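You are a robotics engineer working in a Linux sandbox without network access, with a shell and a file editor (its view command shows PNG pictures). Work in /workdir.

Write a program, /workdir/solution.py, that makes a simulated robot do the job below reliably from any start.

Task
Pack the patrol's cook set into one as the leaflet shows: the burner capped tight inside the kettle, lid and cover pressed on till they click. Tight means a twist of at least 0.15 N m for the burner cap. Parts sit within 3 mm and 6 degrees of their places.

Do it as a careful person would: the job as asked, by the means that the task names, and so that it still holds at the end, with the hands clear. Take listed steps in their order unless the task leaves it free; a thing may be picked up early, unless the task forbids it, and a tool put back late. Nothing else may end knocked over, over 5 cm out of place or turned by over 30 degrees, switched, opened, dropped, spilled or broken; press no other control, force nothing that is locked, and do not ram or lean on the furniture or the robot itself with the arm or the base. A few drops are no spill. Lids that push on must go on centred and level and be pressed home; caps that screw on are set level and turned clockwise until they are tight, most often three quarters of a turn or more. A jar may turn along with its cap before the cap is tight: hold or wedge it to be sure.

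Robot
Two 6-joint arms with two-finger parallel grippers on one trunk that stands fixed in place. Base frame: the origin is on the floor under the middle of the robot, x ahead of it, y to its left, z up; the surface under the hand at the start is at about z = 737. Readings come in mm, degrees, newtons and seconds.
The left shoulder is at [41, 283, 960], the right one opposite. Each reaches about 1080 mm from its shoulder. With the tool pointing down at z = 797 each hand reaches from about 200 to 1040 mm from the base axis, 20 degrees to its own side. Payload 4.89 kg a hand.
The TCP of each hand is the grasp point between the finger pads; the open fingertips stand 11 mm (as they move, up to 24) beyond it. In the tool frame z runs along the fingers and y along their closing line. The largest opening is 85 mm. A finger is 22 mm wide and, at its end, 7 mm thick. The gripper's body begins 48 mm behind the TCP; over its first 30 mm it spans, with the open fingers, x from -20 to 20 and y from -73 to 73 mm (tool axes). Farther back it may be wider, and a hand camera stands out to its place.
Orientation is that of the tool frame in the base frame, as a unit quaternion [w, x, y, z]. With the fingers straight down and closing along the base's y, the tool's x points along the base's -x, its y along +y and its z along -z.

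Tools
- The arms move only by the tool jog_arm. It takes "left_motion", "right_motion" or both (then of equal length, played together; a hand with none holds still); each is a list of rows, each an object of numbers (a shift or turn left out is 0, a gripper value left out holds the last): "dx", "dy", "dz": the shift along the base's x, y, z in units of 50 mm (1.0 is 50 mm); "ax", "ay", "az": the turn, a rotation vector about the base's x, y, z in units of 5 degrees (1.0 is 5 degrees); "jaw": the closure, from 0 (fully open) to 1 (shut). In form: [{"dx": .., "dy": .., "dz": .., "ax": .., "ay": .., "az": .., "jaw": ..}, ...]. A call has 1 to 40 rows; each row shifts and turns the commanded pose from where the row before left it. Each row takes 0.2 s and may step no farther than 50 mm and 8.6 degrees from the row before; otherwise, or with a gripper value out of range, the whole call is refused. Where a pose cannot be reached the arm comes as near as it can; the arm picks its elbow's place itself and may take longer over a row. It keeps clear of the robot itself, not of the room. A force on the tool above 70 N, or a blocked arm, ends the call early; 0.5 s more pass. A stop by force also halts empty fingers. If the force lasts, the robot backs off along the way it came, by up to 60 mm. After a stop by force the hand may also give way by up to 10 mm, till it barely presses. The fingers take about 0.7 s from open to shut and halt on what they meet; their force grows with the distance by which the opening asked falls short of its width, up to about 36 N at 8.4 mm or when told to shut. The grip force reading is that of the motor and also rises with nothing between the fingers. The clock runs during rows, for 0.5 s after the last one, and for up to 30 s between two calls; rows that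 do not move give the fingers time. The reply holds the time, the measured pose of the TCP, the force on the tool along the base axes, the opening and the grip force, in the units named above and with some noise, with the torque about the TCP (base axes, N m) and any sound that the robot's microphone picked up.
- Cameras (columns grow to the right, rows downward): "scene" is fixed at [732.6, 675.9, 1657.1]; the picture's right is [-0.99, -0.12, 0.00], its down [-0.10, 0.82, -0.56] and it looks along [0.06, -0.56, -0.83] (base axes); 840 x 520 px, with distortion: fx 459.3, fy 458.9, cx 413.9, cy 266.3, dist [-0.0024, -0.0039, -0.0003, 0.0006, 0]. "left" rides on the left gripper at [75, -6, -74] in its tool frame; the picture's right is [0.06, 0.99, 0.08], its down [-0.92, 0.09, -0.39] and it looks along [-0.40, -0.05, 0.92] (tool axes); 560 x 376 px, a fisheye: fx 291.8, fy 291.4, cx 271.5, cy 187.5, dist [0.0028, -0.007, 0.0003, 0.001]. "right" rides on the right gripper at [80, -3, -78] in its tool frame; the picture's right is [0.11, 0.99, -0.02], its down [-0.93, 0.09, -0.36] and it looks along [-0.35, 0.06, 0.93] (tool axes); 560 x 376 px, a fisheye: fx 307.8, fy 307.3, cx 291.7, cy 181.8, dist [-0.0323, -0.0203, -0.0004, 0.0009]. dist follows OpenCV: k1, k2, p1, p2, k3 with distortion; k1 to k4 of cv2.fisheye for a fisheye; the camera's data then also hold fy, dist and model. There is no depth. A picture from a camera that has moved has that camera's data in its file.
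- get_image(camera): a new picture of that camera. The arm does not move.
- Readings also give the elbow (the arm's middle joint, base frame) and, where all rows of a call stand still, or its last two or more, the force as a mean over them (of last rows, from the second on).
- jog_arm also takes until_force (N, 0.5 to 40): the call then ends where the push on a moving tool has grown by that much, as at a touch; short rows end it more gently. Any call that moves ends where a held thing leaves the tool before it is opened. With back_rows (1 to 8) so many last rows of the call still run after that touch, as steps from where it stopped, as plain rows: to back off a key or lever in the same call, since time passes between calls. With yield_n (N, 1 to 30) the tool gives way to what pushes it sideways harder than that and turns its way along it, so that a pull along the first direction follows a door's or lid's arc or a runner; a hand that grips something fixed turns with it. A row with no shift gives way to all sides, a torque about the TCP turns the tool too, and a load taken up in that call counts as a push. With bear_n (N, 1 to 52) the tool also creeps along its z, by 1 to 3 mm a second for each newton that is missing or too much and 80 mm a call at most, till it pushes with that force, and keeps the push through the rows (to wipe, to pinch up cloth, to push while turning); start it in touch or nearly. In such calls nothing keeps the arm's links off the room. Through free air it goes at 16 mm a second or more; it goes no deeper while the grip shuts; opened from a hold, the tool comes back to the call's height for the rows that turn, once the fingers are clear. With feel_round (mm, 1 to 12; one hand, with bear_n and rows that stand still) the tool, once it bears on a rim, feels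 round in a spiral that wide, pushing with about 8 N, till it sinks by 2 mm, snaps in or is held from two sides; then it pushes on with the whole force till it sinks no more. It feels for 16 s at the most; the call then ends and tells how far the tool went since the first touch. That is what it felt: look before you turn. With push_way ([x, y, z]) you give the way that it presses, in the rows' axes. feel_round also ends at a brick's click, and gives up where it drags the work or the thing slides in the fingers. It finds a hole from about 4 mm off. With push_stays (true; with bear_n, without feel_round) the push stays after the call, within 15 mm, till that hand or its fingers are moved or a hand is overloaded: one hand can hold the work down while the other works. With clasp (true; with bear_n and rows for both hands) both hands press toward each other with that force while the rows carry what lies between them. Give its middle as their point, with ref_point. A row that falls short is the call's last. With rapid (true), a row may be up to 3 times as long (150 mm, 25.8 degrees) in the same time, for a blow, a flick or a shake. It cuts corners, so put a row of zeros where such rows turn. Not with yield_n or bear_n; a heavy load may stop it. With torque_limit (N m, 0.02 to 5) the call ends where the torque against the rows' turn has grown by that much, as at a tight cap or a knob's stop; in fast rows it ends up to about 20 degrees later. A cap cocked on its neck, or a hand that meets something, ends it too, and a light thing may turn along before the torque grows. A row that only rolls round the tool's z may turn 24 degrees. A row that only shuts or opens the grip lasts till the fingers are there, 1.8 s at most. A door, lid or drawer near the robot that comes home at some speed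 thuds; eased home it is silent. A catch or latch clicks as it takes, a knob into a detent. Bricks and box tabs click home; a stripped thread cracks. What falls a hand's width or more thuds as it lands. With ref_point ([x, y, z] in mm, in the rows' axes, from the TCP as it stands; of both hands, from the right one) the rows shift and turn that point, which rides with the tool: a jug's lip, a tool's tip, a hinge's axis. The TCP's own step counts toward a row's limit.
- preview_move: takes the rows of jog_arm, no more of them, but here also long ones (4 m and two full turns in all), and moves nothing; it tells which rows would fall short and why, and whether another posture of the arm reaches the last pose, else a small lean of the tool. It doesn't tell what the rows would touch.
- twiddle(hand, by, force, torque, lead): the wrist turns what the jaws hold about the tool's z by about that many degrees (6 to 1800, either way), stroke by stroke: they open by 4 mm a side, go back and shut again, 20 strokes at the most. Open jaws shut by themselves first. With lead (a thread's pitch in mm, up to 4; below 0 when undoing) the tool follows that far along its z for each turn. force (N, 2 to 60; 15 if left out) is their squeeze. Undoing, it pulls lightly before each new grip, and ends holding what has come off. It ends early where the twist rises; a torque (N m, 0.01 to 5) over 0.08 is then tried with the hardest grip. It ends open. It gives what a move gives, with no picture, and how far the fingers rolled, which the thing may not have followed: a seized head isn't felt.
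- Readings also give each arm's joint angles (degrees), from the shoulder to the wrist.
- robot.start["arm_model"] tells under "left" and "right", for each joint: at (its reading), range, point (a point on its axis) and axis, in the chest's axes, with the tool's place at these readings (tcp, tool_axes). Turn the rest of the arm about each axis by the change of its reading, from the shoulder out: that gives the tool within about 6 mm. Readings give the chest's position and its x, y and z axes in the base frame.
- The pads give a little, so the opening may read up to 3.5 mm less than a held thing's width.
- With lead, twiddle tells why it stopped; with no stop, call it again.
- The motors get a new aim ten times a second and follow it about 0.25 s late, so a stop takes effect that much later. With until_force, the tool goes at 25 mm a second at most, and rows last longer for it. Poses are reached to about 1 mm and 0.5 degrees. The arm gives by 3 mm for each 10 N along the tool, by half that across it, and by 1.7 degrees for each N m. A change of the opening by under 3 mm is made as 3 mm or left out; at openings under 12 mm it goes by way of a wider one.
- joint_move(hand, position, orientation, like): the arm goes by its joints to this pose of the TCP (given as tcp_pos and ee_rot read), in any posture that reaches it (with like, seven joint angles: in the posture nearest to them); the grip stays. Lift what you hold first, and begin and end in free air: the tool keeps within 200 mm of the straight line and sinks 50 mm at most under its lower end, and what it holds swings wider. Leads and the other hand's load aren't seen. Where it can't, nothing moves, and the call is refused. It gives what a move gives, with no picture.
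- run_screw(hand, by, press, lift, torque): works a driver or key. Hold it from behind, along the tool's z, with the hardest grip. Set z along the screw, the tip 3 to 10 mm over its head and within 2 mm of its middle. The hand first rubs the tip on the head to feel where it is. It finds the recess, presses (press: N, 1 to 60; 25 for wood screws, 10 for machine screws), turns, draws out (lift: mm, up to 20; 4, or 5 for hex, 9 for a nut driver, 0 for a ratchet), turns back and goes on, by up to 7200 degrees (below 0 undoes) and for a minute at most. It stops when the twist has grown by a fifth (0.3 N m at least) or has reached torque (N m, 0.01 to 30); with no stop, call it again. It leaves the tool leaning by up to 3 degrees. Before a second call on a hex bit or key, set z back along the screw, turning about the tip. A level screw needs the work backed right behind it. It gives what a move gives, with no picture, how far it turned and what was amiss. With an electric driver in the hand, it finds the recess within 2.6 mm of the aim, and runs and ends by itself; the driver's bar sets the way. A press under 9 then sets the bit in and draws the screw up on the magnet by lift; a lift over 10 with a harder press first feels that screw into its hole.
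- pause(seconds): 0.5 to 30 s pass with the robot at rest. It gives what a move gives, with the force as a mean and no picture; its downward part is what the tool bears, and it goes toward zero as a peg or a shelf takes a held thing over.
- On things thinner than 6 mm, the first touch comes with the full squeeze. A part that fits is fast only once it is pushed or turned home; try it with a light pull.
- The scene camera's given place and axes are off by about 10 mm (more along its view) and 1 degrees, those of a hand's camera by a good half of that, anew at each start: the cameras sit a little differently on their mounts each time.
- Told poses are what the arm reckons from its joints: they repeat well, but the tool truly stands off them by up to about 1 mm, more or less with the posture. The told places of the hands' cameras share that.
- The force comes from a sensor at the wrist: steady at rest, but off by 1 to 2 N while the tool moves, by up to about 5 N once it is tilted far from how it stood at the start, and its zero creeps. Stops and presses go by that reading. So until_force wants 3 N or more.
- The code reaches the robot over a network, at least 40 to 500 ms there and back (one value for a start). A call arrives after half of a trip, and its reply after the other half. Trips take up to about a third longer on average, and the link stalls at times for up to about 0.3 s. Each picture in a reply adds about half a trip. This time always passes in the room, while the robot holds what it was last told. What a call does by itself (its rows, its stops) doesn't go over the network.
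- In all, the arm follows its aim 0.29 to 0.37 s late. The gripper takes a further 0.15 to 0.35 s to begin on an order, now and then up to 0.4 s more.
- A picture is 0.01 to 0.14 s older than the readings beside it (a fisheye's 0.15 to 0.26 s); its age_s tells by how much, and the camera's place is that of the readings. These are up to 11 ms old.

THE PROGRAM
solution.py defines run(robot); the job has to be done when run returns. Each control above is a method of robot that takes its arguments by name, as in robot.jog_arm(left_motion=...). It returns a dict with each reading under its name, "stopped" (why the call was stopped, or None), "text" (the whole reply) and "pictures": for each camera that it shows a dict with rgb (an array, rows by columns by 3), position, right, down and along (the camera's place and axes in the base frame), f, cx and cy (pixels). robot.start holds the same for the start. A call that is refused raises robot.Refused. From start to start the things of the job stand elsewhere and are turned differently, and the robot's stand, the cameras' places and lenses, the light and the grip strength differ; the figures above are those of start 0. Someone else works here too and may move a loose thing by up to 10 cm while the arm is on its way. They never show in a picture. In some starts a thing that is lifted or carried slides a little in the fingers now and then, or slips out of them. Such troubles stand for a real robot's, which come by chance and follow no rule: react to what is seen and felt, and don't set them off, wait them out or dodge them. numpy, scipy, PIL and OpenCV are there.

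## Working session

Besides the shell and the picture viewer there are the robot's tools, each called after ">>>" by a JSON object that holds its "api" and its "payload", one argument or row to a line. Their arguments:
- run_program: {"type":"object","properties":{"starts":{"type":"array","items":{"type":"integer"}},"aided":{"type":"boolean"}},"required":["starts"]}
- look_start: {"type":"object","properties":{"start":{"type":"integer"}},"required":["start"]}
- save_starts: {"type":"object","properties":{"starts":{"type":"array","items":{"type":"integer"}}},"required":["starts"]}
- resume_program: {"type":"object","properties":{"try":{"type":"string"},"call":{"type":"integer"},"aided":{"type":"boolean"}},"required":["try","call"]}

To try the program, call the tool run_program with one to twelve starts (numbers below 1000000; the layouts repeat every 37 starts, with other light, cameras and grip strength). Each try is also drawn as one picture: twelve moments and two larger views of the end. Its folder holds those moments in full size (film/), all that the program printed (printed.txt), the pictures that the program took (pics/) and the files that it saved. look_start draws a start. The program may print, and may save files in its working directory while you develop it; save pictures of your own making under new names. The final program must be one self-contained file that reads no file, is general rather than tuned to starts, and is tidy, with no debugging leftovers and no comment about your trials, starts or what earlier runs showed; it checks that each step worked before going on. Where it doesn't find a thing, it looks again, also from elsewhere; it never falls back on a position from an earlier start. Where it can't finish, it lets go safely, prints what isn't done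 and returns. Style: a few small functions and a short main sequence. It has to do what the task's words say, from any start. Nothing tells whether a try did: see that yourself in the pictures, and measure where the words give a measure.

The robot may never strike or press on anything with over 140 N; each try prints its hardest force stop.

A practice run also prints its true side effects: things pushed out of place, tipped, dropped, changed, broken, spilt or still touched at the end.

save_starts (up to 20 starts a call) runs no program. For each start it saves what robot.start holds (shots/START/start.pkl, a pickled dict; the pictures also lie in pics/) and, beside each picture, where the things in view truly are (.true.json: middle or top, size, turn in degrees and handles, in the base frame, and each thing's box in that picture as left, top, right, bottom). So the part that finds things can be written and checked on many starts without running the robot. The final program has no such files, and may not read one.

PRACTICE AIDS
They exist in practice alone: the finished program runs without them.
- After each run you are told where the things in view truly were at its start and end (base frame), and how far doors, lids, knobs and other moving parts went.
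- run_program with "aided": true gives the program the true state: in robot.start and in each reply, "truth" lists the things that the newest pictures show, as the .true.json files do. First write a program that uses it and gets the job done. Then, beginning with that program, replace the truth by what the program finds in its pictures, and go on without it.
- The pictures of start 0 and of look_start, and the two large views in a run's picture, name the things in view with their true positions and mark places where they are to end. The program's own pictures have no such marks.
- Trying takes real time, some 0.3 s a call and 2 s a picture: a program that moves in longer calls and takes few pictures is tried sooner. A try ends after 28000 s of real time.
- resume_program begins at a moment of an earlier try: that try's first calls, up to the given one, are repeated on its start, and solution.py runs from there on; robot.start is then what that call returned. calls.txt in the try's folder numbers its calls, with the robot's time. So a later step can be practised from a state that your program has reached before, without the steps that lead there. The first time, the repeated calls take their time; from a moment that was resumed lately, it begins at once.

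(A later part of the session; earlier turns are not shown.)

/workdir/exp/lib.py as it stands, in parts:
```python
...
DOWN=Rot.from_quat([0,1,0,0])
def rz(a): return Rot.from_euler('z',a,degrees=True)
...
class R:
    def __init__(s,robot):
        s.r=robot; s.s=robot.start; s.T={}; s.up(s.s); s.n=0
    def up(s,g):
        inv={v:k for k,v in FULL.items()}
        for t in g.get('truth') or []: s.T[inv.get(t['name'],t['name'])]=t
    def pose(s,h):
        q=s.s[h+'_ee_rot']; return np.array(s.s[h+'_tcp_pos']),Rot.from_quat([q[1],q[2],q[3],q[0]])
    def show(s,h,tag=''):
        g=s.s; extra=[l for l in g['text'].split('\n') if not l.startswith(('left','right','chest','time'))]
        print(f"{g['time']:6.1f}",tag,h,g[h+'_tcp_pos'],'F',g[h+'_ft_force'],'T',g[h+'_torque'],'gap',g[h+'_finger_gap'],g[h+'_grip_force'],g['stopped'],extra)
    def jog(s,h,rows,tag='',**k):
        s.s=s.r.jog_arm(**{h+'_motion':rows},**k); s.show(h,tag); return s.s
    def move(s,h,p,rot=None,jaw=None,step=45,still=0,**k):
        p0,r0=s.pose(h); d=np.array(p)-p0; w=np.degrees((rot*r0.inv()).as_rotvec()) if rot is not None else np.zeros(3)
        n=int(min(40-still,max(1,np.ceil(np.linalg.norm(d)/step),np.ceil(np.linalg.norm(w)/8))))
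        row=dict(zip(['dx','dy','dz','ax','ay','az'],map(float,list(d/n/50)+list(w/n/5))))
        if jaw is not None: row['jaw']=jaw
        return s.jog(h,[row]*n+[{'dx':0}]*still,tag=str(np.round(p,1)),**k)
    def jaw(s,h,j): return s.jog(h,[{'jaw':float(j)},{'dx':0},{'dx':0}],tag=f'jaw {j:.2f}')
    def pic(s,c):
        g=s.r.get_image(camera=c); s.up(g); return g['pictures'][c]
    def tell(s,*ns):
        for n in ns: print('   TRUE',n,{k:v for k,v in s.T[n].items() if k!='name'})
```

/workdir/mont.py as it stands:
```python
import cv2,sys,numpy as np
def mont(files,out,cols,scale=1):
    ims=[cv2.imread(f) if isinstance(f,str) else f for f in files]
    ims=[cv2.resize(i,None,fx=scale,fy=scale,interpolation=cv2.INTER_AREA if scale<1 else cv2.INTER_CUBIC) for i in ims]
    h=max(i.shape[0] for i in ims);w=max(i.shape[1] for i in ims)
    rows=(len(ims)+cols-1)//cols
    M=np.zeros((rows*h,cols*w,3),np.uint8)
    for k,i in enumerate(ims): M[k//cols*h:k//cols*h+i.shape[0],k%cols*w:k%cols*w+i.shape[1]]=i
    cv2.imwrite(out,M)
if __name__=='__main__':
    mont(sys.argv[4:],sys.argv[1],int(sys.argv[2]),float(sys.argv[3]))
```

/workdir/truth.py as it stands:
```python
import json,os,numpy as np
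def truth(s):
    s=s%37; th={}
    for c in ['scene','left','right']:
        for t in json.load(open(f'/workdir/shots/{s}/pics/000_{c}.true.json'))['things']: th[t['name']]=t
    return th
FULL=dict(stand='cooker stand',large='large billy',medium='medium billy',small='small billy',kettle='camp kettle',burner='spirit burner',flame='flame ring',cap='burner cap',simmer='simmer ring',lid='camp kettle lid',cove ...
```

```bash
cd /workdir; sed -e 's/stopped in row.*/STOP/' runs/005_start16/printed.txt | grep -v TRUE | cut -c1-330 | head -62; sed -i "s/,g\['stopped'\],extra)/,[e[:150] for e in extra])/" exp/lib.py
```

```text
/workdir/runs/005_start16 True
   1.7 jaw 0.10 left [505.8, 241.3, 1075.9] F [-0.2, 0.2, -0.2] T [-0.02, -0.03, 0.0] gap 76.6 0.1 None []
   3.4 jaw 0.20 left [505.8, 241.3, 1075.9] F [0.1, 0.2, 0.0] T [-0.02, 0.01, 0.0] gap 68.3 0.2 None []
   5.1 jaw 0.30 left [505.8, 241.3, 1075.9] F [0.0, 0.1, -0.1] T [-0.01, 0.0, 0.0] gap 59.1 0.0 None []
   6.8 jaw 0.40 left [505.8, 241.3, 1075.9] F [0.0, -0.2, 0.0] T [0.03, 0.0, 0.0] gap 51.2 0.1 None []
   8.5 jaw 0.50 left [505.8, 241.3, 1075.9] F [0.2, 0.1, -0.2] T [0.0, 0.02, 0.0] gap 42.2 0.1 None []
  10.2 jaw 0.60 left [505.8, 241.3, 1076.0] F [0.1, 0.2, 0.0] T [-0.03, 0.02, -0.01] gap 34.3 0.0 None []
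  11.9 jaw 0.70 left [505.8, 241.3, 1075.9] F [0.3, 0.1, -0.2] T [-0.01, 0.04, -0.01] gap 25.1 0.0 None []
  13.6 jaw 0.80 left [505.8, 241.3, 1075.9] F [-0.2, 0.2, -0.3] T [-0.02, -0.04, 0.0] gap 17.2 0.0 None []
  15.3 jaw 0.85 left [505.8, 241.3, 1075.9] F [0.2, 0.1, 0.0] T [0.0, 0.02, 0.0] gap 11.9 0.1 None []
  16.6 jaw 0.90 left [505.8, 241.3, 1075.9] F [0.0, 0.1, 0.0] T [-0.01, 0.0, 0.0] gap 8.2 0.0 None []
  18.9 jaw 0.95 left [505.8, 241.3, 1076.0] F [-0.2, 0.1, -0.2] T [-0.02, -0.02, 0.0] gap 3.6 0.3 None []
  20.2 jaw 1.00 left [505.8, 241.3, 1076.0] F [-0.1, 0.1, -0.2] T [-0.01, -0.01, 0.0] gap 0.0 73.6 None []
  21.1  left [505.8, 241.3, 1075.9] F [-0.2, 0.1, -0.1] T [-0.01, -0.03, 0.0] gap 0.0 73.5 None []
  22.0  left [505.8, 241.3, 1075.9] F [-0.1, 0.3, 0.0] T [-0.04, -0.01, 0.0] gap 0.0 73.2 None []
  22.9  left [505.8, 241.3, 1075.9] F [-0.2, 0.1, -0.1] T [-0.01, -0.03, 0.0] gap 0.0 72.5 None []
  24.1  left [596.2, 241.3, 1075.7] F [0.1, -0.7, -0.7] T [0.11, 0.01, -0.01] gap 0.0 72.9 None []
  25.0  left [595.8, 241.4, 1076.1] F [-0.1, -1.3, -0.9] T [0.19, -0.03, -0.02] gap 0.0 73.2 None []
  25.9  left [595.7, 241.4, 1076.1] F [0.2, -0.9, -0.7] T [0.13, 0.02, -0.02] gap 0.0 72.9 None []
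  27.0  left [505.4, 241.4, 1076.0] F [0.3, -0.2, -0.4] T [0.04, 0.06, 0.0] gap 0.0 73.4 None []
  28.1  left [595.7, 241.3, 1076.6] F [-0.4, -0.1, -0.6] T [0.0, -0.06, 0.01] gap 0.0 73.3 None []
  29.2  left [506.0, 241.4, 1076.3] F [0.2, -0.1, -0.2] T [0.03, 0.04, 0.0] gap 0.0 73.1 None []
  30.5  left [505.7, 241.2, 1075.5] F [0.2, -0.6, -0.2] T [0.09, 0.05, 0.0] gap 0.0 73.6 None []
  31.4  left [505.8, 241.2, 1075.5] F [0.4, -0.6, -0.2] T [0.09, 0.07, 0.0] gap 0.0 73.2 None []
  32.3  left [506.6, 241.7, 1075.5] F [0.4, -0.8, -0.1] T [0.11, 0.09, 0.01] gap 0.0 73.1 None []
  33.2  left [507.1, 240.8, 1075.7] F [0.4, -0.3, -0.5] T [0.04, 0.08, 0.01] gap 0.0 73.1 None []
  34.1  left [507.8, 241.4, 1075.6] F [0.2, -0.1, -0.5] T [0.01, 0.03, -0.01] gap 0.0 73.2 None []
{'stopped': None, 'text': 'left hand would fall short: row 1 (row 1: joint 3 at its end (1 is at the shoulder); short by 221.0 mm and 0.0 degrees; no clear posture reaches the last pose from here)', 'left hand would fall short': 'row 1 (row 1: joint 3 at its end (1 is at the shoulder); short by 221.0 mm and 0.0 degrees; no clear
  37.8 [701. 599. 777.] left [700.7, 599.5, 777.1] F [0.1, -0.8, 0.2] T [0.12, -0.01, 0.0] gap 0.0 72.8 None []
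  40.6 [701. 599. 737.] left [700.8, 599.3, 760.6] F [0.7, -0.5, 0.4] T [0.08, 0.1, 0.02] gap 0.0 73.5 STOP
  41.9  left [700.9, 599.3, 760.6] F [0.4, -0.3, 0.0] T [0.06, 0.07, 0.02] gap 0.0 73.1 None []
  43.4 [701. 599. 777.] left [701.7, 598.5, 777.2] F [0.8, -1.0, -0.9] T [0.16, 0.13, -0.01] gap 26.1 0.0 None []
  46.2 [701. 599. 737.] left [701.2, 598.2, 760.4] F [-0.3, -0.2, 0.5] T [0.02, -0.04, 0.01] gap 26.1 0.1 STOP
  47.5  left [701.2, 598.2, 760.4] F [-0.4, 0.0, 0.0] T [0.01, -0.06, 0.01] gap 26.1 0.0 None []
  49.0 [701. 599. 777.] left [700.7, 599.3, 777.3] F [-0.1, -0.6, -0.8] T [0.1, -0.02, 0.0] gap 50.8 0.1 None []
  52.0 [701. 599. 737.] left [700.7, 599.2, 757.1] F [0.3, -0.6, 0.3] T [0.09, 0.05, 0.02] gap 50.8 0.2 STOP
  53.3  left [700.7, 599.2, 757.1] F [0.2, -1.0, 0.0] T [0.15, 0.03, 0.02] gap 50.8 0.0 None []
  54.8 [701. 599. 777.] left [701.0, 599.5, 777.2] F [-0.2, -0.3, -0.6] T [0.05, -0.03, -0.01] gap 84.8 0.1 None []
  59.0 [701. 599. 737.] left [700.9, 599.6, 747.8] F [0.1, -0.7, 0.6] T [0.12, 0.02, 0.02] gap 84.8 0.5 STOP
  60.4  left [700.9, 599.7, 747.9] F [0.0, -0.6, 0.2] T [0.1, 0.02, 0.02] gap 84.8 0.5 None []
  61.9 [701. 599. 887.] left [701.3, 598.3, 887.3] F [0.3, -0.3, -0.6] T [0.05, 0.03, -0.01] gap 0.0 54.9 None []
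  64.4 [ 500 -500 1050] right [499.4, -500.3, 1051.1] F [-0.3, -0.1, 0.5] T [0.01, -0.04, 0.0] gap 85.1 0.0 None []
  66.7 [820. 266. 887.] left [819.5, 266.0, 886.7] F [0.4, -0.2, -0.6] T [0.04, 0.07, 0.01] gap 0.0 54.7 None []
  67.8 [820. 266. 822.] left [820.0, 266.1, 821.9] F [0.0, -0.4, 0.5] T [0.07, -0.01, 0.02] gap 0.0 54.3 None []
  74.8 [820. 266. 747.] left [820.2, 266.1, 764.5] F [0.6, -0.5, 0.5] T [0.06, 0.05, 0.01] gap 0.0 81.4 STOP
  76.0 kettle left [820.2, 266.2, 764.5] F [0.4, -0.2, 0.1] T [0.05, 0.07, 0.02] gap 0.0 54.3 None []
  77.3 [820. 266. 887.] left [819.6, 265.6, 886.3] F [0.2, -0.1, -0.6] T [0.02, 0.04, -0.01] gap 0.0 54.1 None []
  79.6 [611. 559. 887.] left [610.1, 560.1, 887.2] F [-0.6, -0.6, -0.9] T [0.11, -0.08, 0.0] gap 0.0 54.8 None []
  80.7 [611. 559. 822.] left [611.7, 558.5, 821.9] F [-0.2, 0.1, 0.0] T [0.01, -0.02, 0.01] gap 0.0 54.6 None []
  86.4 [611. 559. 747.] left [612.1, 558.4, 776.2] F [-0.5, -0.7, 0.7] T [0.11, -0.09, 0.0] gap 0.0 54.7 STOP
  87.7 burner left [612.1, 558.4, 776.3] F [-0.1, -0.7, 0.1] T [0.1, -0.03, 0.0] gap 0.0 54.3 None []
  89.0 [611. 559. 887.] left [610.7, 559.1, 887.0] F [0.2, -0.2, -0.5] T [0.06, 0.02, -0.01] gap 0.0 54.5 None []
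  92.5 [765.   4. 887.] left [764.8, 3.8, 887.1] F [0.5, -0.1, 0.1] T [0.02, 0.05, 0.01] gap 0.0 54.7 None []
  93.5 [765.   4. 822.] left [765.2, 4.2, 821.9] F [-0.3, 0.0, -0.2] T [0.01, -0.04, 0.02] gap 0.0 54.5 None []
 100.5 [765.   4. 747.] left [765.5, 4.4, 764.2] F [0.1, -0.7, 1.3] T [0.07, 0.0, 0.01] gap 0.0 81.8 STOP
 101.8 stand left [765.5, 4.4, 764.3] F [0.4, -0.5, 0.5] T [0.07, 0.05, 0.01] gap 0.0 54.4 None []
 103.0 [765.   4. 887.] left [764.6, 3.8, 887.0] F [0.0, -0.4, 0.1] T [0.07, -0.01, 0.0] gap 0.0 54.2 None []
 105.0 [ 557. -125.  887.] left [557.1, -125.3, 886.8] F [0.6, -1.2, -0.3] T [0.17, 0.08, -0.01] gap 0.0 54.0 None []
 106.0 [ 557. -125.  822.] left [557.0, -125.0, 821.9] F [0.2, -0.3, 0.3] T [0.05, 0.03, 0.01] gap 0.0 54.3 None []
 113.0 [ 557. -125.  747.] left [557.2, -125.2, 764.5] F [0.3, -0.1, 1.0] T [-0.01, 0.03, 0.02] gap 0.0 54.0 STOP
 114.3 small left [557.3, -125.2, 764.5] F [0.0, -0.2, 0.7] T [0.04, 0.01, 0.02] gap 0.0 53.9 None []
 115.6 [ 557. -125.  887.] left [556.7, -124.0, 887.0] F [0.0, -0.8, -0.5] T [0.12, 0.0, 0.0] gap 0.0 54.2 None []
```

```bash
cd /workdir; python3 - <<'E'
s=open('exp/lib.py').read()
s=s.replace("s.up(s.s); s.n=0","s.up(s.s); s.n=0; s.cmd={h:s.pose(h) for h in ['left','right']}")
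s=s.replace("p0,r0=s.pose(h); d=","p0,r0=s.cmd[h]; d=")
s=s.replace("        return s.jog(h,[row]*n+[{'dx':0}]*still,tag=str(np.round(p,1)),**k)","""        g=s.jog(h,[row]*n+[{'dx':0}]*still,tag=str(np.round(p,1)),**k)
        s.cmd[h]=(np.array(p,float),rot if rot is not None else r0)
        if g['stopped'] or np.linalg.norm(s.pose(h)[0]-p)>2.5: s.cmd[h]=s.pose(h)
        return g""")
s+='''
def tip(gap): return float(np.interp(gap,[0,26,40,51,65,75,85],[23.5,23.3,21.9,20,17,14.3,10.8]))
def J(gap): return float(np.clip(1-gap/85,0,1))
'''
open('exp/lib.py','w').write(s)
E
cat > exp/e2.py <<'E'
def run(robot):
    r=R(robot); h='right'
    S=np.array(r.T['stand']['centre'][:2]); tz=r.T['stand']['foot_top_z'][0]; sc=r.T['stand']['size'][0]/165.5
    r.move('left',[550,550,1050],DOWN)
    for k,(n,depth) in enumerate([('large',7),('medium',10),('small',13),('kettle',10)]):
        if n=='kettle':
            r.move(h,[550,-500,1050],DOWN); h='left'
        c=np.array(r.T[n]['centre'][:2]); top=r.T[n]['foot_top_z'][1]; rad=r.T[n]['size'][1]/2-2 if n!='kettle' else 45*sc
        o=np.array([0,-rad if h=='right' else -rad]); z=top-depth+23.5
        r.move(h,[*(c+o),top+110],DOWN,jaw=J(22)); r.pic(h)
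        r.move(h,[*(c+o),top+30],DOWN)
        r.move(h,[*(c+o),z],DOWN,until_force=5); r.pic(h)
        r.jaw(h,1); r.pic(h); r.tell(n)
        r.move(h,[*(c+o),z+100],DOWN,step=20,still=3); r.pic(h); r.tell(n)
        r.move(h,[*(S+o),z+100],DOWN,step=30,still=3); r.pic(h); r.tell(n,'stand')
        o=o+np.array(r.T['stand']['centre'][:2])-r.T[n]['centre'][:2]
        r.move(h,[*(S+o),z+90],DOWN,step=30,still=3)
        r.move(h,[*(S+o),z],DOWN,step=4,until_force=5); r.pic(h); r.tell(n,'stand')
        r.jaw(h,J(14)); r.pic(h); r.tell(n,'stand')
        r.move(h,[*(S+o),z+120],DOWN); r.pic(h)
    for n,depth,w in [('burner',14,48),('flame',6,32),('cap',12,48)]:
        c=np.array(r.T[n]['centre'][:2]); top=r.T[n]['foot_top_z'][1]; z=top-depth+tip(w*sc)
        K=np.array(r.T['kettle' if n=='burner' else 'burner']['centre'][:2])
        r.move(h,[*c,tz+150],rz(90) if n=='cap' else None and DOWN,jaw=J(w*sc+14)) if 0 else r.move(h,[*c,tz+150],rz(80)*DOWN if n=='cap' else DOWN,jaw=J(w*sc+14))
        r.move(h,[*c,top+30]); r.move(h,[*c,z],until_force=5)
        r.jaw(h,1); r.pic(h); r.tell(n)
        r.move(h,[*c,tz+150],still=3); r.move(h,[*K,tz+150],DOWN,still=3); r.pic(h); r.tell(n)
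        r.move(h,[*K,z+5],step=4,until_force=5); r.pic(h); r.tell(n,'kettle')
        if n=='cap': break
        r.jaw(h,J(w*sc+7)); r.pic(h); r.tell(n)
        r.move(h,[*K,tz+150],step=15); r.move(h,[K[0]+60,K[1],tz+130],jaw=0); r.pic(h); r.tell(n,'kettle')
        r.move(h,[K[0]+60,K[1],tz+150])
E
cat exp/lib.py exp/e2.py > solution.py
```

```text
(no output)
```

>>> {"api": "run_program", "payload": {
  "starts": [16],
  "aided": true
}}

```text
start 16: the program ran to its end; ended at 165 s after 116 calls; force stops 0; side effects: cook cap is still touched; picture: runs/006_start16/film.png
truly, at the start (base frame, mm): cooker stand middle [765.0, 4.0, 762.0], turned -100.0 degrees; large billy middle [776.0, -236.0, 764.0], turned -5.0 degrees; medium billy middle [584.0, -323.0, 766.0], turned -6.0 degrees; small billy middle [557.0, -125.0, 768.0], turned -152.0 degrees; camp kettle middle [820.0, 266.0, 768.0], turned 55.0 degrees; spirit burner middle [611.0, 559.0, 750.0], turned -156.0 degrees; flame ring middle [681.0, 363.0, 746.0], turned 0.0 degrees; simmer ring middle [614.0, 88.0, 744.0], turned -139.0 degrees; burner cap middle [557.0, 10.0, 747.0], turned -167.0 degrees; camp kettle lid middle [871.0, 420.0, 748.0], turned -96.0 degrees; cooker cover middle [620.0, 246.0, 776.0], turned 174.0 degrees
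truly, at the end (base frame, mm): cooker stand middle [766.0, 2.0, 762.0], turned -100.0 degrees; large billy middle [766.0, 0.0, 768.0], turned -6.0 degrees; medium billy middle [766.0, -3.0, 774.0], turned -6.0 degrees; small billy middle [766.0, 1.0, 780.0], turned -153.0 degrees; camp kettle middle [766.0, 4.0, 784.0], turned 56.0 degrees; spirit burner middle [766.0, 4.0, 770.0], turned -155.0 degrees; simmer ring middle [614.0, 88.0, 744.0], turned -139.0 degrees; burner cap middle [766.0, 4.0, 789.0], turned 113.0 degrees; camp kettle lid middle [871.0, 420.0, 748.0], turned -96.0 degrees; cooker cover middle [620.0, 246.0, 776.0], turned 174.0 degrees; cook set leaflet middle [1056.0, 89.0, 861.0], turned -94.0 degrees
he row's line, as far along as t"]
   TRUE flame {'centre': [766.0, 4.0, 782.0], 'size': [34.0, 32.0, 18.0], 'yaw': 0.0, 'tilt': 0, 'foot_top_z': [773.0, 791.0]}
   TRUE kettle {'centre': [766.0, 4.0, 784.0], 'size': [124.0, 124.0, 62.0], 'yaw': 56.0, 'tilt': 0, 'foot_top_z': [753.0, 815.0]}
 142.2 jaw 0.53 left [766.0, 4.0, 807.5] F [-0.2, -0.8, 0.6] T [0.13, -0.05, 0.03] gap 40.9 0.0 []
   TRUE flame {'centre': [766.0, 4.0, 782.0], 'size': [34.0, 32.0, 18.0], 'yaw': 0.0, 'tilt': 0, 'foot_top_z': [773.0, 791.0]}
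 144.2 [766.   4. 887.] left [765.1, 4.0, 887.2] F [0.2, 0.0, -0.9] T [0.0, 0.03, 0.0] gap 40.9 0.0 []
 146.0 [826.   4. 867.] left [825.1, 4.2, 866.9] F [-0.5, -0.5, 0.2] T [0.09, -0.08, 0.0] gap 85.1 0.0 []
   TRUE flame {'centre': [766.0, 4.0, 782.0], 'size': [34.0, 32.0, 18.0], 'yaw': 0.0, 'tilt': 0, 'foot_top_z': [773.0, 791.0]}
   TRUE kettle {'centre': [766.0, 4.0, 784.0], 'size': [124.0, 124.0, 62.0], 'yaw': 56.0, 'tilt': 0, 'foot_top_z': [753.0, 815.0]}
 146.9 [826.   4. 887.] left [825.1, 4.2, 887.3] F [-0.3, -0.3, -0.4] T [0.07, -0.05, -0.02] gap 85.1 0.1 []
 149.8 [557.  10. 887.] left [556.1, 9.8, 887.4] F [0.1, -0.2, 0.1] T [0.04, 0.02, 0.01] gap 64.4 0.0 []
 151.1 [557.  10. 787.] left [555.8, 9.2, 786.8] F [0.4, -0.3, 0.1] T [0.06, 0.04, 0.02] gap 64.4 0.0 []
 152.7 [557.   10.  765.2] left [555.6, 9.5, 765.2] F [0.2, -0.6, -0.1] T [0.11, 0.03, 0.0] gap 64.4 0.0 []
 154.6 jaw 1.00 left [555.5, 9.6, 765.4] F [-0.4, 0.0, 0.5] T [0.02, -0.06, 0.0] gap 49.5 88.5 []
   TRUE cap {'centre': [556.0, 10.0, 747.0], 'size': [50.0, 49.0, 20.0], 'yaw': -168.0, 'tilt': 0, 'foot_top_z': [737.0, 757.0]}
 156.6 [557.  10. 887.] left [556.0, 9.3, 887.7] F [0.3, -0.4, -0.9] T [0.05, 0.05, 0.01] gap 49.5 88.2 []
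 160.1 [766.   4. 887.] left [764.5, 4.1, 887.4] F [0.1, -0.4, -0.2] T [0.04, 0.01, 0.0] gap 49.5 88.3 []
   TRUE cap {'centre': [766.0, 4.0, 869.0], 'size': [50.0, 49.0, 20.0], 'yaw': 113.0, 'tilt': 0, 'foot_top_z': [858.0, 879.0]}
 165.3 [766.    4.  770.2] left [764.7, 4.3, 807.1] F [-0.1, -0.3, 1.4] T [0.09, -0.06, 0.0] gap 49.5 88.7 ["stopped in row 23 (left hand): the force on the tool changed by as much as was asked; the commanded pose now lies on the row's line, as far along as t"]
   TRUE cap {'centre': [766.0, 4.0, 789.0], 'size': [50.0, 49.0, 20.0], 'yaw': 113.0, 'tilt': 0, 'foot_top_z': [778.0, 799.0]}
   TRUE kettle {'centre': [766.0, 4.0, 784.0], 'size': [124.0, 124.0, 62.0], 'yaw': 56.0, 'tilt': 0, 'foot_top_z': [753.0, 815.0]}
```

```bash
cd /workdir; cat > sh.sh <<'E'
sed -e 's/\["stopped in row.*as far along as t"\]/STOP/' -e "s/'size': [^]]*\], //" -e "s/'//g" -e 's/\.0\b//g' -e 's/ \[\]$//' -e 's/foot_top_z/z/' "$@"
E
bash sh.sh runs/006_start16/printed.txt | grep -E "TRUE|STOP|jaw|sound|click" | cut -c1-200 | head -75;  ls runs/006_start16/pics/*.png | wc -l; python3 mont.py v/a.png 4 0.8 $(ls runs/006_start16/pics/*.png | sed -n '6p;7p;9p;11p;15p;17p;25p;27p;30p;31p;33p;35p;36p;37p;38p;40p;42p;45p;47p;48p')
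```

```text
   9 jaw 1.00 right [776.4, -313.2, 808.1] F [-0.7, -0.2, 1.1] T [-0.01, 0.01, 0.01] gap 3.6 87.5
   TRUE large {centre: [776, -235, 764], yaw: -6, tilt: 0, z: [737, 791]}
   TRUE large {centre: [776, -235, 863], yaw: -6, tilt: 0, z: [836, 890]}
   TRUE large {centre: [765, 5, 864], yaw: -6, tilt: 0, z: [836, 891]}
   TRUE stand {centre: [765, 4, 762], yaw: -100, tilt: 0, z: [737, 787]}
   TRUE large {centre: [766, 5, 768], yaw: -6, tilt: 0, z: [741, 796]}
   TRUE stand {centre: [765, 4, 762], yaw: -100, tilt: 0, z: [737, 787]}
  23.4 jaw 0.84 right [765.1, -74, 812.2] F [-0.9, 0.7, 0.5] T [-0.09, -0.13, 0.02] gap 13.9 0
   TRUE large {centre: [765, 5, 768], yaw: -6, tilt: 0, z: [741, 795]}
   TRUE stand {centre: [765, 4, 762], yaw: -100, tilt: 0, z: [737, 787]}
  32.2 jaw 1.00 right [583.7, -394.9, 808.9] F [0.1, 0.2, 0.4] T [-0.06, 0.02, 0.01] gap 3.6 87.1
   TRUE medium {centre: [584, -323, 766], yaw: -6, tilt: 0, z: [737, 795]}
   TRUE medium {centre: [584, -323, 866], yaw: -6, tilt: 0, z: [837, 895]}
   TRUE medium {centre: [764, 4, 865], yaw: -6, tilt: 0, z: [836, 894]}
   TRUE stand {centre: [765, 4, 762], yaw: -100, tilt: 0, z: [737, 787]}
   TRUE medium {centre: [766, 5, 775], yaw: -6, tilt: 0, z: [746, 804]}
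   TRUE stand {centre: [766, 4, 762], yaw: -100, tilt: 0, z: [737, 787]}
  47.2 jaw 0.84 right [765.7, -67.6, 818.4] F [-0.8, 0.2, 1] T [0, -0.09, 0.01] gap 13.9 0
   TRUE medium {centre: [766, 2, 774], yaw: -6, tilt: 0, z: [745, 803]}
   TRUE stand {centre: [766, 4, 762], yaw: -100, tilt: 0, z: [737, 787]}
  55.1 jaw 1.00 right [557.2, -189.6, 809.4] F [-0.3, 0.3, 0.6] T [-0.09, -0.06, 0] gap 3.6 87.5
   TRUE small {centre: [557, -123, 768], yaw: -153, tilt: 0, z: [737, 799]}
   TRUE small {centre: [557, -124, 868], yaw: -153, tilt: 0, z: [837, 899]}
   TRUE small {centre: [765, 5, 868], yaw: -153, tilt: 0, z: [837, 899]}
   TRUE stand {centre: [766, 4, 762], yaw: -100, tilt: 0, z: [737, 787]}
   TRUE small {centre: [767, 4, 784], yaw: -153, tilt: 0, z: [753, 815]}
   TRUE stand {centre: [766, 4, 762], yaw: -100, tilt: 0, z: [737, 787]}
  69 jaw 0.84 right [765.9, -62.5, 825.9] F [-0.3, 0.1, 0.3] T [-0.01, -0.04, 0] gap 13.9 0
   TRUE small {centre: [766, -1, 780], yaw: -153, tilt: 0, z: [749, 811]}
   TRUE stand {centre: [766, 2, 762], yaw: -100, tilt: 0, z: [737, 787]}
  80.9 jaw 1.00 left [819.8, 219.1, 812.5] F [-0.3, -0.3, 0] T [0.02, -0.09, 0.02] gap 2.6 86.7
   TRUE kettle {centre: [820, 266, 768], yaw: 56, tilt: 0, z: [737, 799]}
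   TRUE kettle {centre: [820, 266, 867], yaw: 56, tilt: 0, z: [836, 899]}
   TRUE kettle {centre: [765, 3, 868], yaw: 56, tilt: 0, z: [836, 899]}
   TRUE stand {centre: [766, 2, 762], yaw: -100, tilt: 0, z: [737, 787]}
  92.9 [766.  -43.8 812.5] left [766.2, -44, 828.6] F [0.3, -0.7, -0.6] T [0.05, 0.15, 0.02] gap 2.6 86.5 STOP
   TRUE kettle {centre: [766, 3, 784], yaw: 56, tilt: 0, z: [753, 815]}
   TRUE stand {centre: [766, 2, 762], yaw: -100, tilt: 0, z: [737, 787]}
  94.9 jaw 0.84 left [766.2, -44, 828.7] F [0.3, -0.6, 0.2] T [0.09, 0.04, 0.01] gap 13.9 0.5
   TRUE kettle {centre: [766, 2, 784], yaw: 56, tilt: 0, z: [753, 815]}
   TRUE stand {centre: [766, 2, 762], yaw: -100, tilt: 0, z: [737, 787]}
 104.8 jaw 1.00 left [610.3, 559.8, 770.1] F [-0.4, -0.6, 0.5] T [0.08, -0.05, 0.01] gap 50.2 88.5
   TRUE burner {centre: [611, 560, 750], yaw: -155, tilt: 0, z: [737, 763]}
   TRUE burner {centre: [766, 4, 868], yaw: -155, tilt: 0, z: [855, 881]}
 116.7 [766.    2.  774.2] left [765.4, 3.7, 793.7] F [0.2, -1, 1.2] T [0.17, 0.01, 0.02] gap 50.2 88.4 STOP
   TRUE burner {centre: [766, 4, 774], yaw: -155, tilt: 0, z: [760, 787]}
   TRUE kettle {centre: [766, 3, 784], yaw: 56, tilt: 0, z: [753, 815]}
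 118.7 jaw 0.33 left [765.3, 3.7, 794.1] F [0, -0.5, 0.5] T [0.1, 0, 0.01] gap 56.4 0
   TRUE burner {centre: [766, 4, 770], yaw: -155, tilt: 0, z: [757, 783]}
   TRUE burner {centre: [766, 4, 770], yaw: -155, tilt: 0, z: [757, 783]}
   TRUE kettle {centre: [766, 4, 784], yaw: 56, tilt: 0, z: [753, 815]}
 130.2 jaw 1.00 left [680.6, 363, 771.6] F [-0.2, -0.5, 1.4] T [0.07, -0.03, 0.01] gap 32.3 92
   TRUE flame {centre: [681, 363, 746], yaw: 0, tilt: 0, z: [737, 755]}
   TRUE flame {centre: [765, 4, 861], yaw: 0, tilt: 0, z: [852, 870]}
 140.5 [766.    4.  776.6] left [766, 3.9, 807.4] F [0, -0.9, 1.5] T [0.13, -0.05, 0.02] gap 32.3 91.9 STOP
   TRUE flame {centre: [766, 4, 782], yaw: 0, tilt: 0, z: [773, 791]}
   TRUE kettle {centre: [766, 4, 784], yaw: 56, tilt: 0, z: [753, 815]}
 142.2 jaw 0.53 left [766, 4, 807.5] F [-0.2, -0.8, 0.6] T [0.13, -0.05, 0.03] gap 40.9 0
   TRUE flame {centre: [766, 4, 782], yaw: 0, tilt: 0, z: [773, 791]}
   TRUE flame {centre: [766, 4, 782], yaw: 0, tilt: 0, z: [773, 791]}
   TRUE kettle {centre: [766, 4, 784], yaw: 56, tilt: 0, z: [753, 815]}
 154.6 jaw 1.00 left [555.5, 9.6, 765.4] F [-0.4, 0, 0.5] T [0.02, -0.06, 0] gap 49.5 88.5
   TRUE cap {centre: [556, 10, 747], yaw: -168, tilt: 0, z: [737, 757]}
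   TRUE cap {centre: [766, 4, 869], yaw: 113, tilt: 0, z: [858, 879]}
 165.3 [766.    4.  770.2] left [764.7, 4.3, 807.1] F [-0.1, -0.3, 1.4] T [0.09, -0.06, 0] gap 49.5 88.7 STOP
   TRUE cap {centre: [766, 4, 789], yaw: 113, tilt: 0, z: [778, 799]}
   TRUE kettle {centre: [766, 4, 784], yaw: 56, tilt: 0, z: [753, 815]}
48
```

View /workdir/v/a.png

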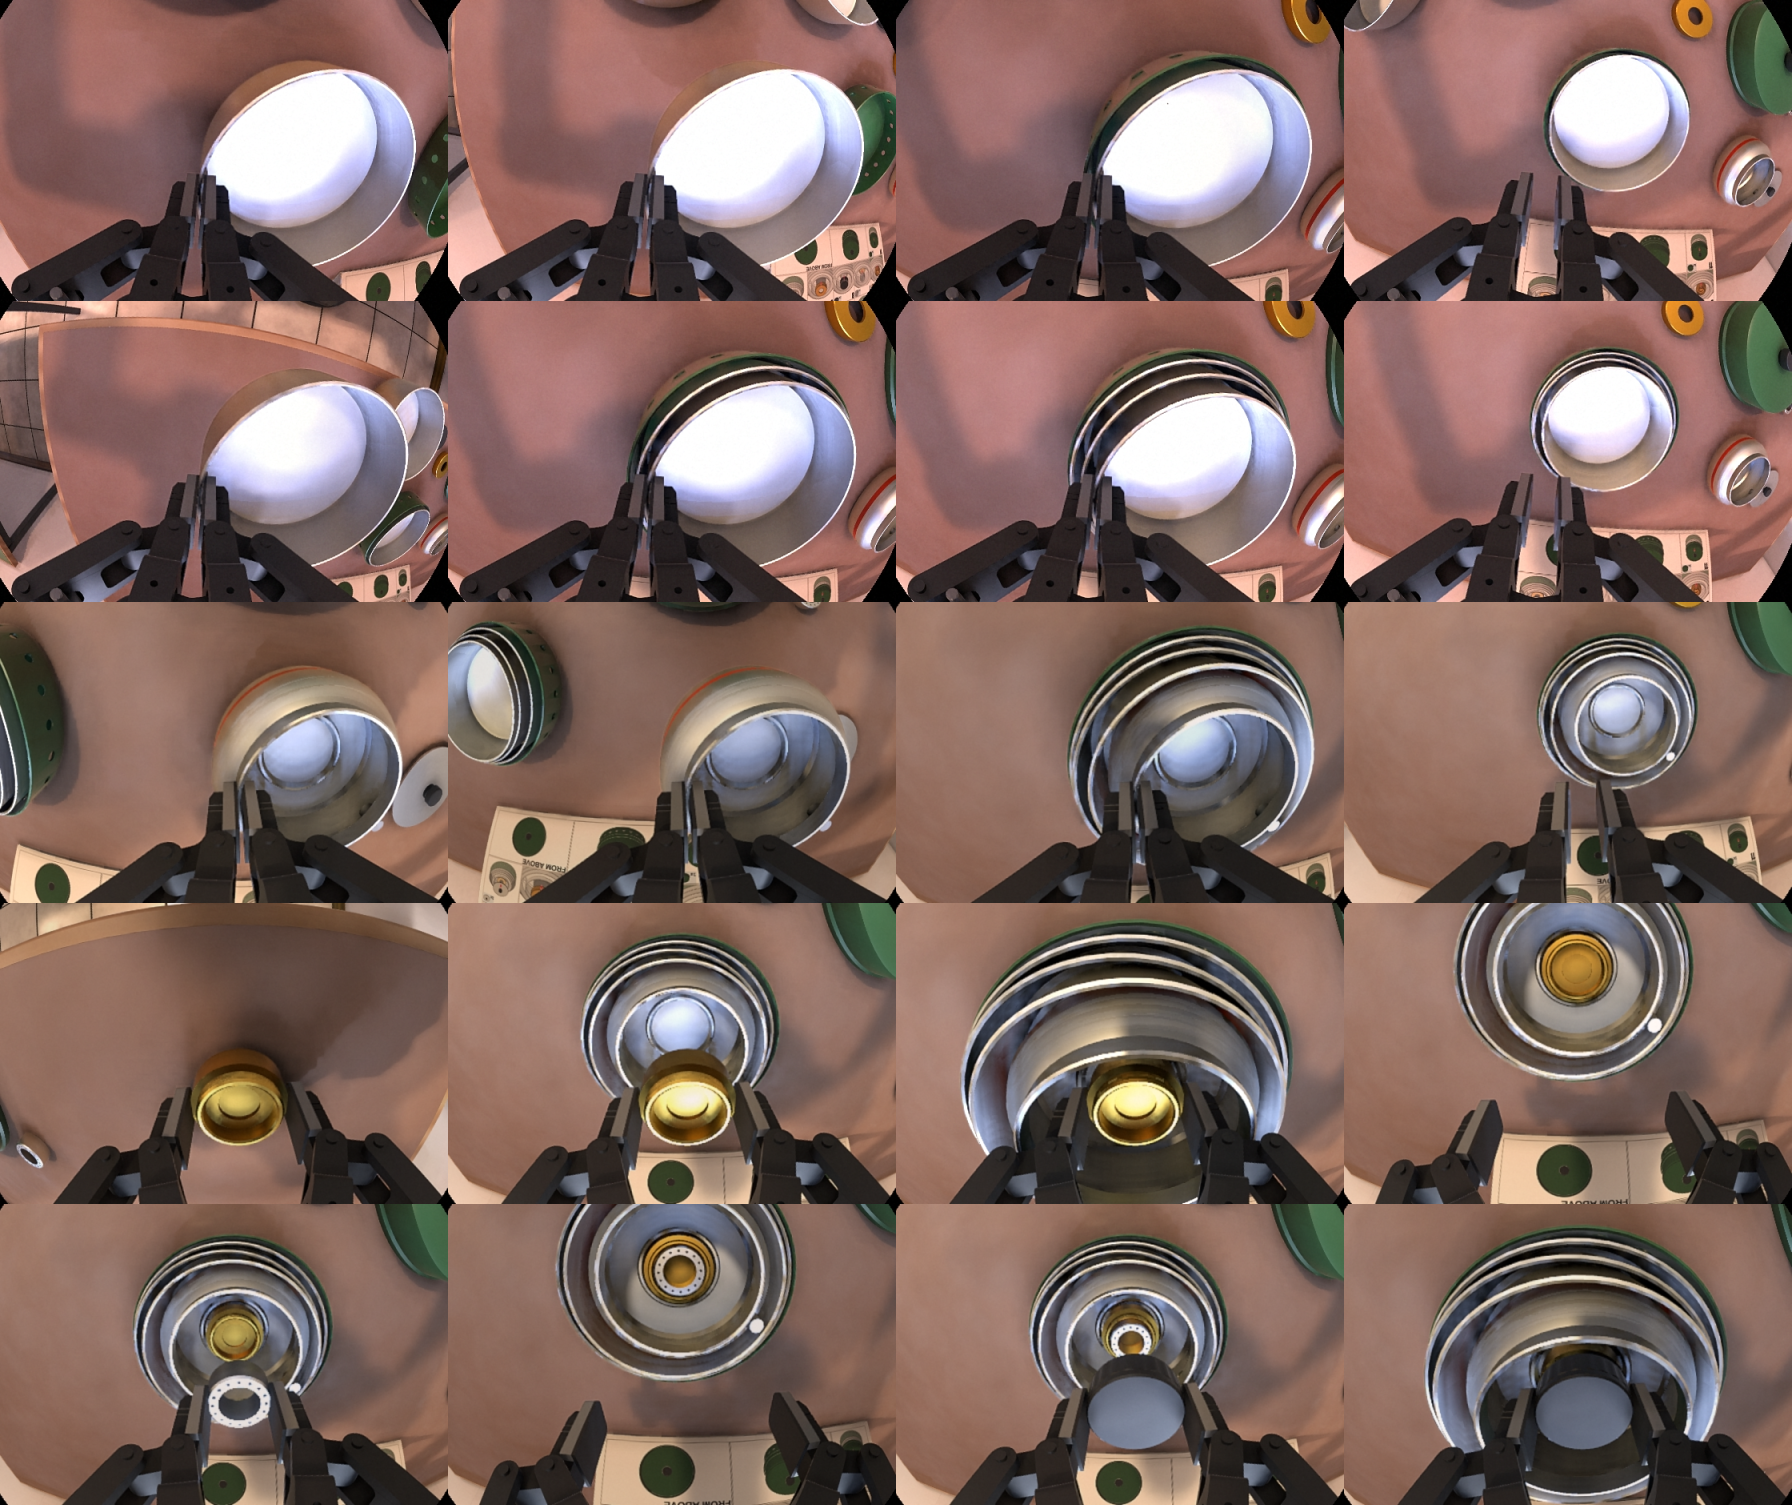

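```bash
cd /workdir; cat > exp/e3.py <<'E'
def run(robot):
    r=R(robot); h='left'
    r.pic(h); r.pic('scene'); r.tell('cap','burner','kettle')
    print(r.s.get('left_joint angles'))
    for i in range(3):
        r.s=robot.twiddle(hand=h,by=360,force=15,torque=0.25,lead=2); r.show(h,'twiddle'); print([l for l in r.s['text'].split('\n') if not l.startswith(('left_','right_','chest'))], {k:v for k,v in r.s.items() if not k.startswith(('left_','right_','chest','text','truth'))})
        r.pic(h); r.tell('cap','burner','kettle','small','stand')
    r.cmd[h]=r.pose(h); p=r.cmd[h][0]; tz=737; sc=1.038
    r.move(h,[p[0],p[1],tz+150],step=15); r.move(h,[p[0]+60,p[1],tz+150],DOWN); r.pic(h); r.tell('cap','burner','kettle')
    for n,depth,w in [('simmer',8,55),('lid',10,22),('cover',14,26)]:
        c=np.array(r.T[n]['centre'][:2]); top=r.T[n]['foot_top_z'][1]; z=top-depth+tip(w*sc)
        K=np.array(r.T['stand' if n=='cover' else 'kettle']['centre'][:2])
        r.move(h,[*c,tz+200],rz(80)*DOWN if n=='simmer' else DOWN,jaw=J(w*sc+14))
        r.move(h,[*c,top+30]); r.move(h,[*c,z],until_force=5)
        r.jaw(h,1); r.pic(h); r.tell(n)
        r.move(h,[*c,tz+200],still=3); r.move(h,[*K,tz+200],DOWN,still=3); r.pic(h); r.tell(n)
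        r.move(h,[*K,z+5],step=4,until_force=4); r.pic(h); r.tell(n,'kettle')
        if n!='simmer':
            for i in range(14):
                r.move(h,r.cmd[h][0]-[0,0,1.5],still=2); r.cmd[h]=(np.array([*K,r.cmd[h][0][2]]),DOWN) 
                if r.s[h+'_ft_force'][2]>45: break
            r.pic(h); r.tell(n,'kettle')
            r.jog(h,[{'dz':r.s[h+'_ft_force'][2]*0.3/50},{'dx':0},{'dx':0}]); r.cmd[h]=r.pose(h)
        r.jaw(h,J(w*sc+7)); r.pic(h); r.tell(n)
        r.move(h,[*K,tz+200],step=15); r.move(h,[K[0]+60,K[1],tz+160],jaw=0); r.pic(h); r.tell(n,'kettle')
        r.move(h,[K[0]+60,K[1],tz+200])
E
cat exp/lib.py exp/e3.py > solution.py; tail -3 runs/006_start16/calls.txt
```

```text
114 160.1 s get_image
115 165.3 s jog_arm
116 165.3 s get_image
```

>>> {"api": "resume_program", "payload": {
  "try": "runs/006_start16",
  "call": 115,
  "aided": true
}}

```text
start 16: the program ran to its end; ended at 387 s after 91 calls; force stops 0; side effects: none; picture: runs/007_start16/film.png
truly, at the start (base frame, mm): cooker stand middle [765.0, 4.0, 762.0], turned -100.0 degrees; large billy middle [776.0, -236.0, 764.0], turned -5.0 degrees; medium billy middle [584.0, -323.0, 766.0], turned -6.0 degrees; small billy middle [557.0, -125.0, 768.0], turned -152.0 degrees; camp kettle middle [820.0, 266.0, 768.0], turned 55.0 degrees; spirit burner middle [611.0, 559.0, 750.0], turned -156.0 degrees; flame ring middle [681.0, 363.0, 746.0], turned 0.0 degrees; simmer ring middle [614.0, 88.0, 744.0], turned -139.0 degrees; burner cap middle [557.0, 10.0, 747.0], turned -167.0 degrees; camp kettle lid middle [871.0, 420.0, 748.0], turned -96.0 degrees; cooker cover middle [620.0, 246.0, 776.0], turned 174.0 degrees
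truly, at the end (base frame, mm): cooker stand middle [767.0, 5.0, 762.0], turned -100.0 degrees; large billy middle [766.0, 7.0, 768.0], turned -6.0 degrees; cooker cover middle [767.0, 5.0, 819.0], turned 174.0 degrees; cook set leaflet middle [1056.0, 89.0, 861.0], turned -94.0 degrees
gap 31.7 91.8 []
 364.6 [766.   6. 867.] left [766.5, 5.5, 868.5] F [0.8, -1.2, 5.8] T [0.13, 0.05, 0.0] gap 31.7 91.5 []
 365.9 [766.    6.  865.5] left [766.7, 5.3, 868.4] F [-0.4, -0.2, 9.4] T [0.18, 0.1, 0.0] gap 31.7 92.0 []
 367.1 [766.    6.  866.9] left [766.7, 5.4, 868.4] F [0.5, -1.4, 11.3] T [0.2, 0.14, 0.01] gap 31.7 91.9 []
 368.4 [766.    6.  865.4] left [766.8, 5.5, 868.4] F [0.2, -1.3, 14.6] T [0.21, 0.19, 0.0] gap 31.7 92.2 []
 369.7 [766.    6.  866.9] left [767.0, 5.5, 868.4] F [0.0, -0.6, 16.1] T [0.16, 0.18, 0.0] gap 31.7 92.1 []
 371.0 [766.    6.  865.4] left [767.0, 5.4, 868.3] F [0.9, -0.3, 19.3] T [0.25, 0.2, 0.0] gap 31.7 91.7 []
 372.3 [766.    6.  866.8] left [767.2, 5.3, 868.2] F [-1.5, -0.5, 21.3] T [0.27, 0.18, 0.0] gap 31.7 92.3 []
 373.6 [766.    6.  865.3] left [767.1, 5.3, 868.2] F [-0.7, 0.8, 25.0] T [0.22, 0.22, 0.0] gap 31.7 91.8 []
 374.9 [766.    6.  866.7] left [767.3, 5.3, 868.2] F [-2.8, 0.6, 27.3] T [0.22, 0.23, 0.0] gap 31.7 90.8 []
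 376.2 [766.    6.  865.2] left [767.2, 5.3, 868.2] F [-1.5, 1.2, 30.7] T [0.26, 0.31, 0.0] gap 31.7 91.5 []
 377.5 [766.    6.  866.7] left [767.4, 5.3, 868.1] F [-3.7, 0.8, 32.5] T [0.3, 0.29, 0.01] gap 31.7 91.9 []
 378.8 [766.    6.  865.2] left [767.1, 5.4, 867.3] F [-3.1, 1.8, 34.9] T [0.46, 0.17, -0.01] gap 31.7 91.7 ['heard: snap']
   TRUE cover {'centre': [767.0, 5.0, 819.0], 'size': [179.0, 179.0, 77.0], 'yaw': 174.0, 'tilt': 0, 'foot_top_z': [781.0, 858.0]}
   TRUE kettle {'centre': [768.0, 4.0, 784.0], 'size': [124.0, 124.0, 62.0], 'yaw': 55.0, 'tilt': 0, 'foot_top_z': [753.0, 815.0]}
 380.2  left [767.2, 5.3, 867.3] F [1.1, -0.3, 14.0] T [0.46, -0.18, -0.01] gap 31.7 92.1 []
 382.8 jaw 0.60 left [767.2, 5.3, 867.4] F [0.1, -0.8, 0.2] T [0.11, 0.01, 0.0] gap 34.3 0.2 []
   TRUE cover {'centre': [767.0, 5.0, 819.0], 'size': [179.0, 179.0, 77.0], 'yaw': 174.0, 'tilt': 0, 'foot_top_z': [781.0, 858.0]}
 384.5 [766.   6. 937.] left [765.1, 6.5, 927.8] F [-0.1, -1.3, -0.1] T [0.19, -0.03, 0.01] gap 34.3 0.0 []
 386.3 [826.   6. 897.] left [825.7, 6.0, 896.8] F [-0.1, -0.6, 0.3] T [0.1, -0.02, 0.01] gap 85.1 0.1 []
   TRUE cover {'centre': [767.0, 5.0, 819.0], 'size': [179.0, 179.0, 77.0], 'yaw': 174.0, 'tilt': 0, 'foot_top_z': [781.0, 858.0]}
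   TRUE kettle {'centre': [768.0, 4.0, 784.0], 'size': [124.0, 124.0, 62.0], 'yaw': 55.0, 'tilt': 0, 'foot_top_z': [753.0, 815.0]}
 387.3 [826.   6. 937.] left [826.1, 5.7, 936.8] F [0.1, -0.7, -0.5] T [0.13, 0.02, -0.01] gap 85.1 0.1 []
```

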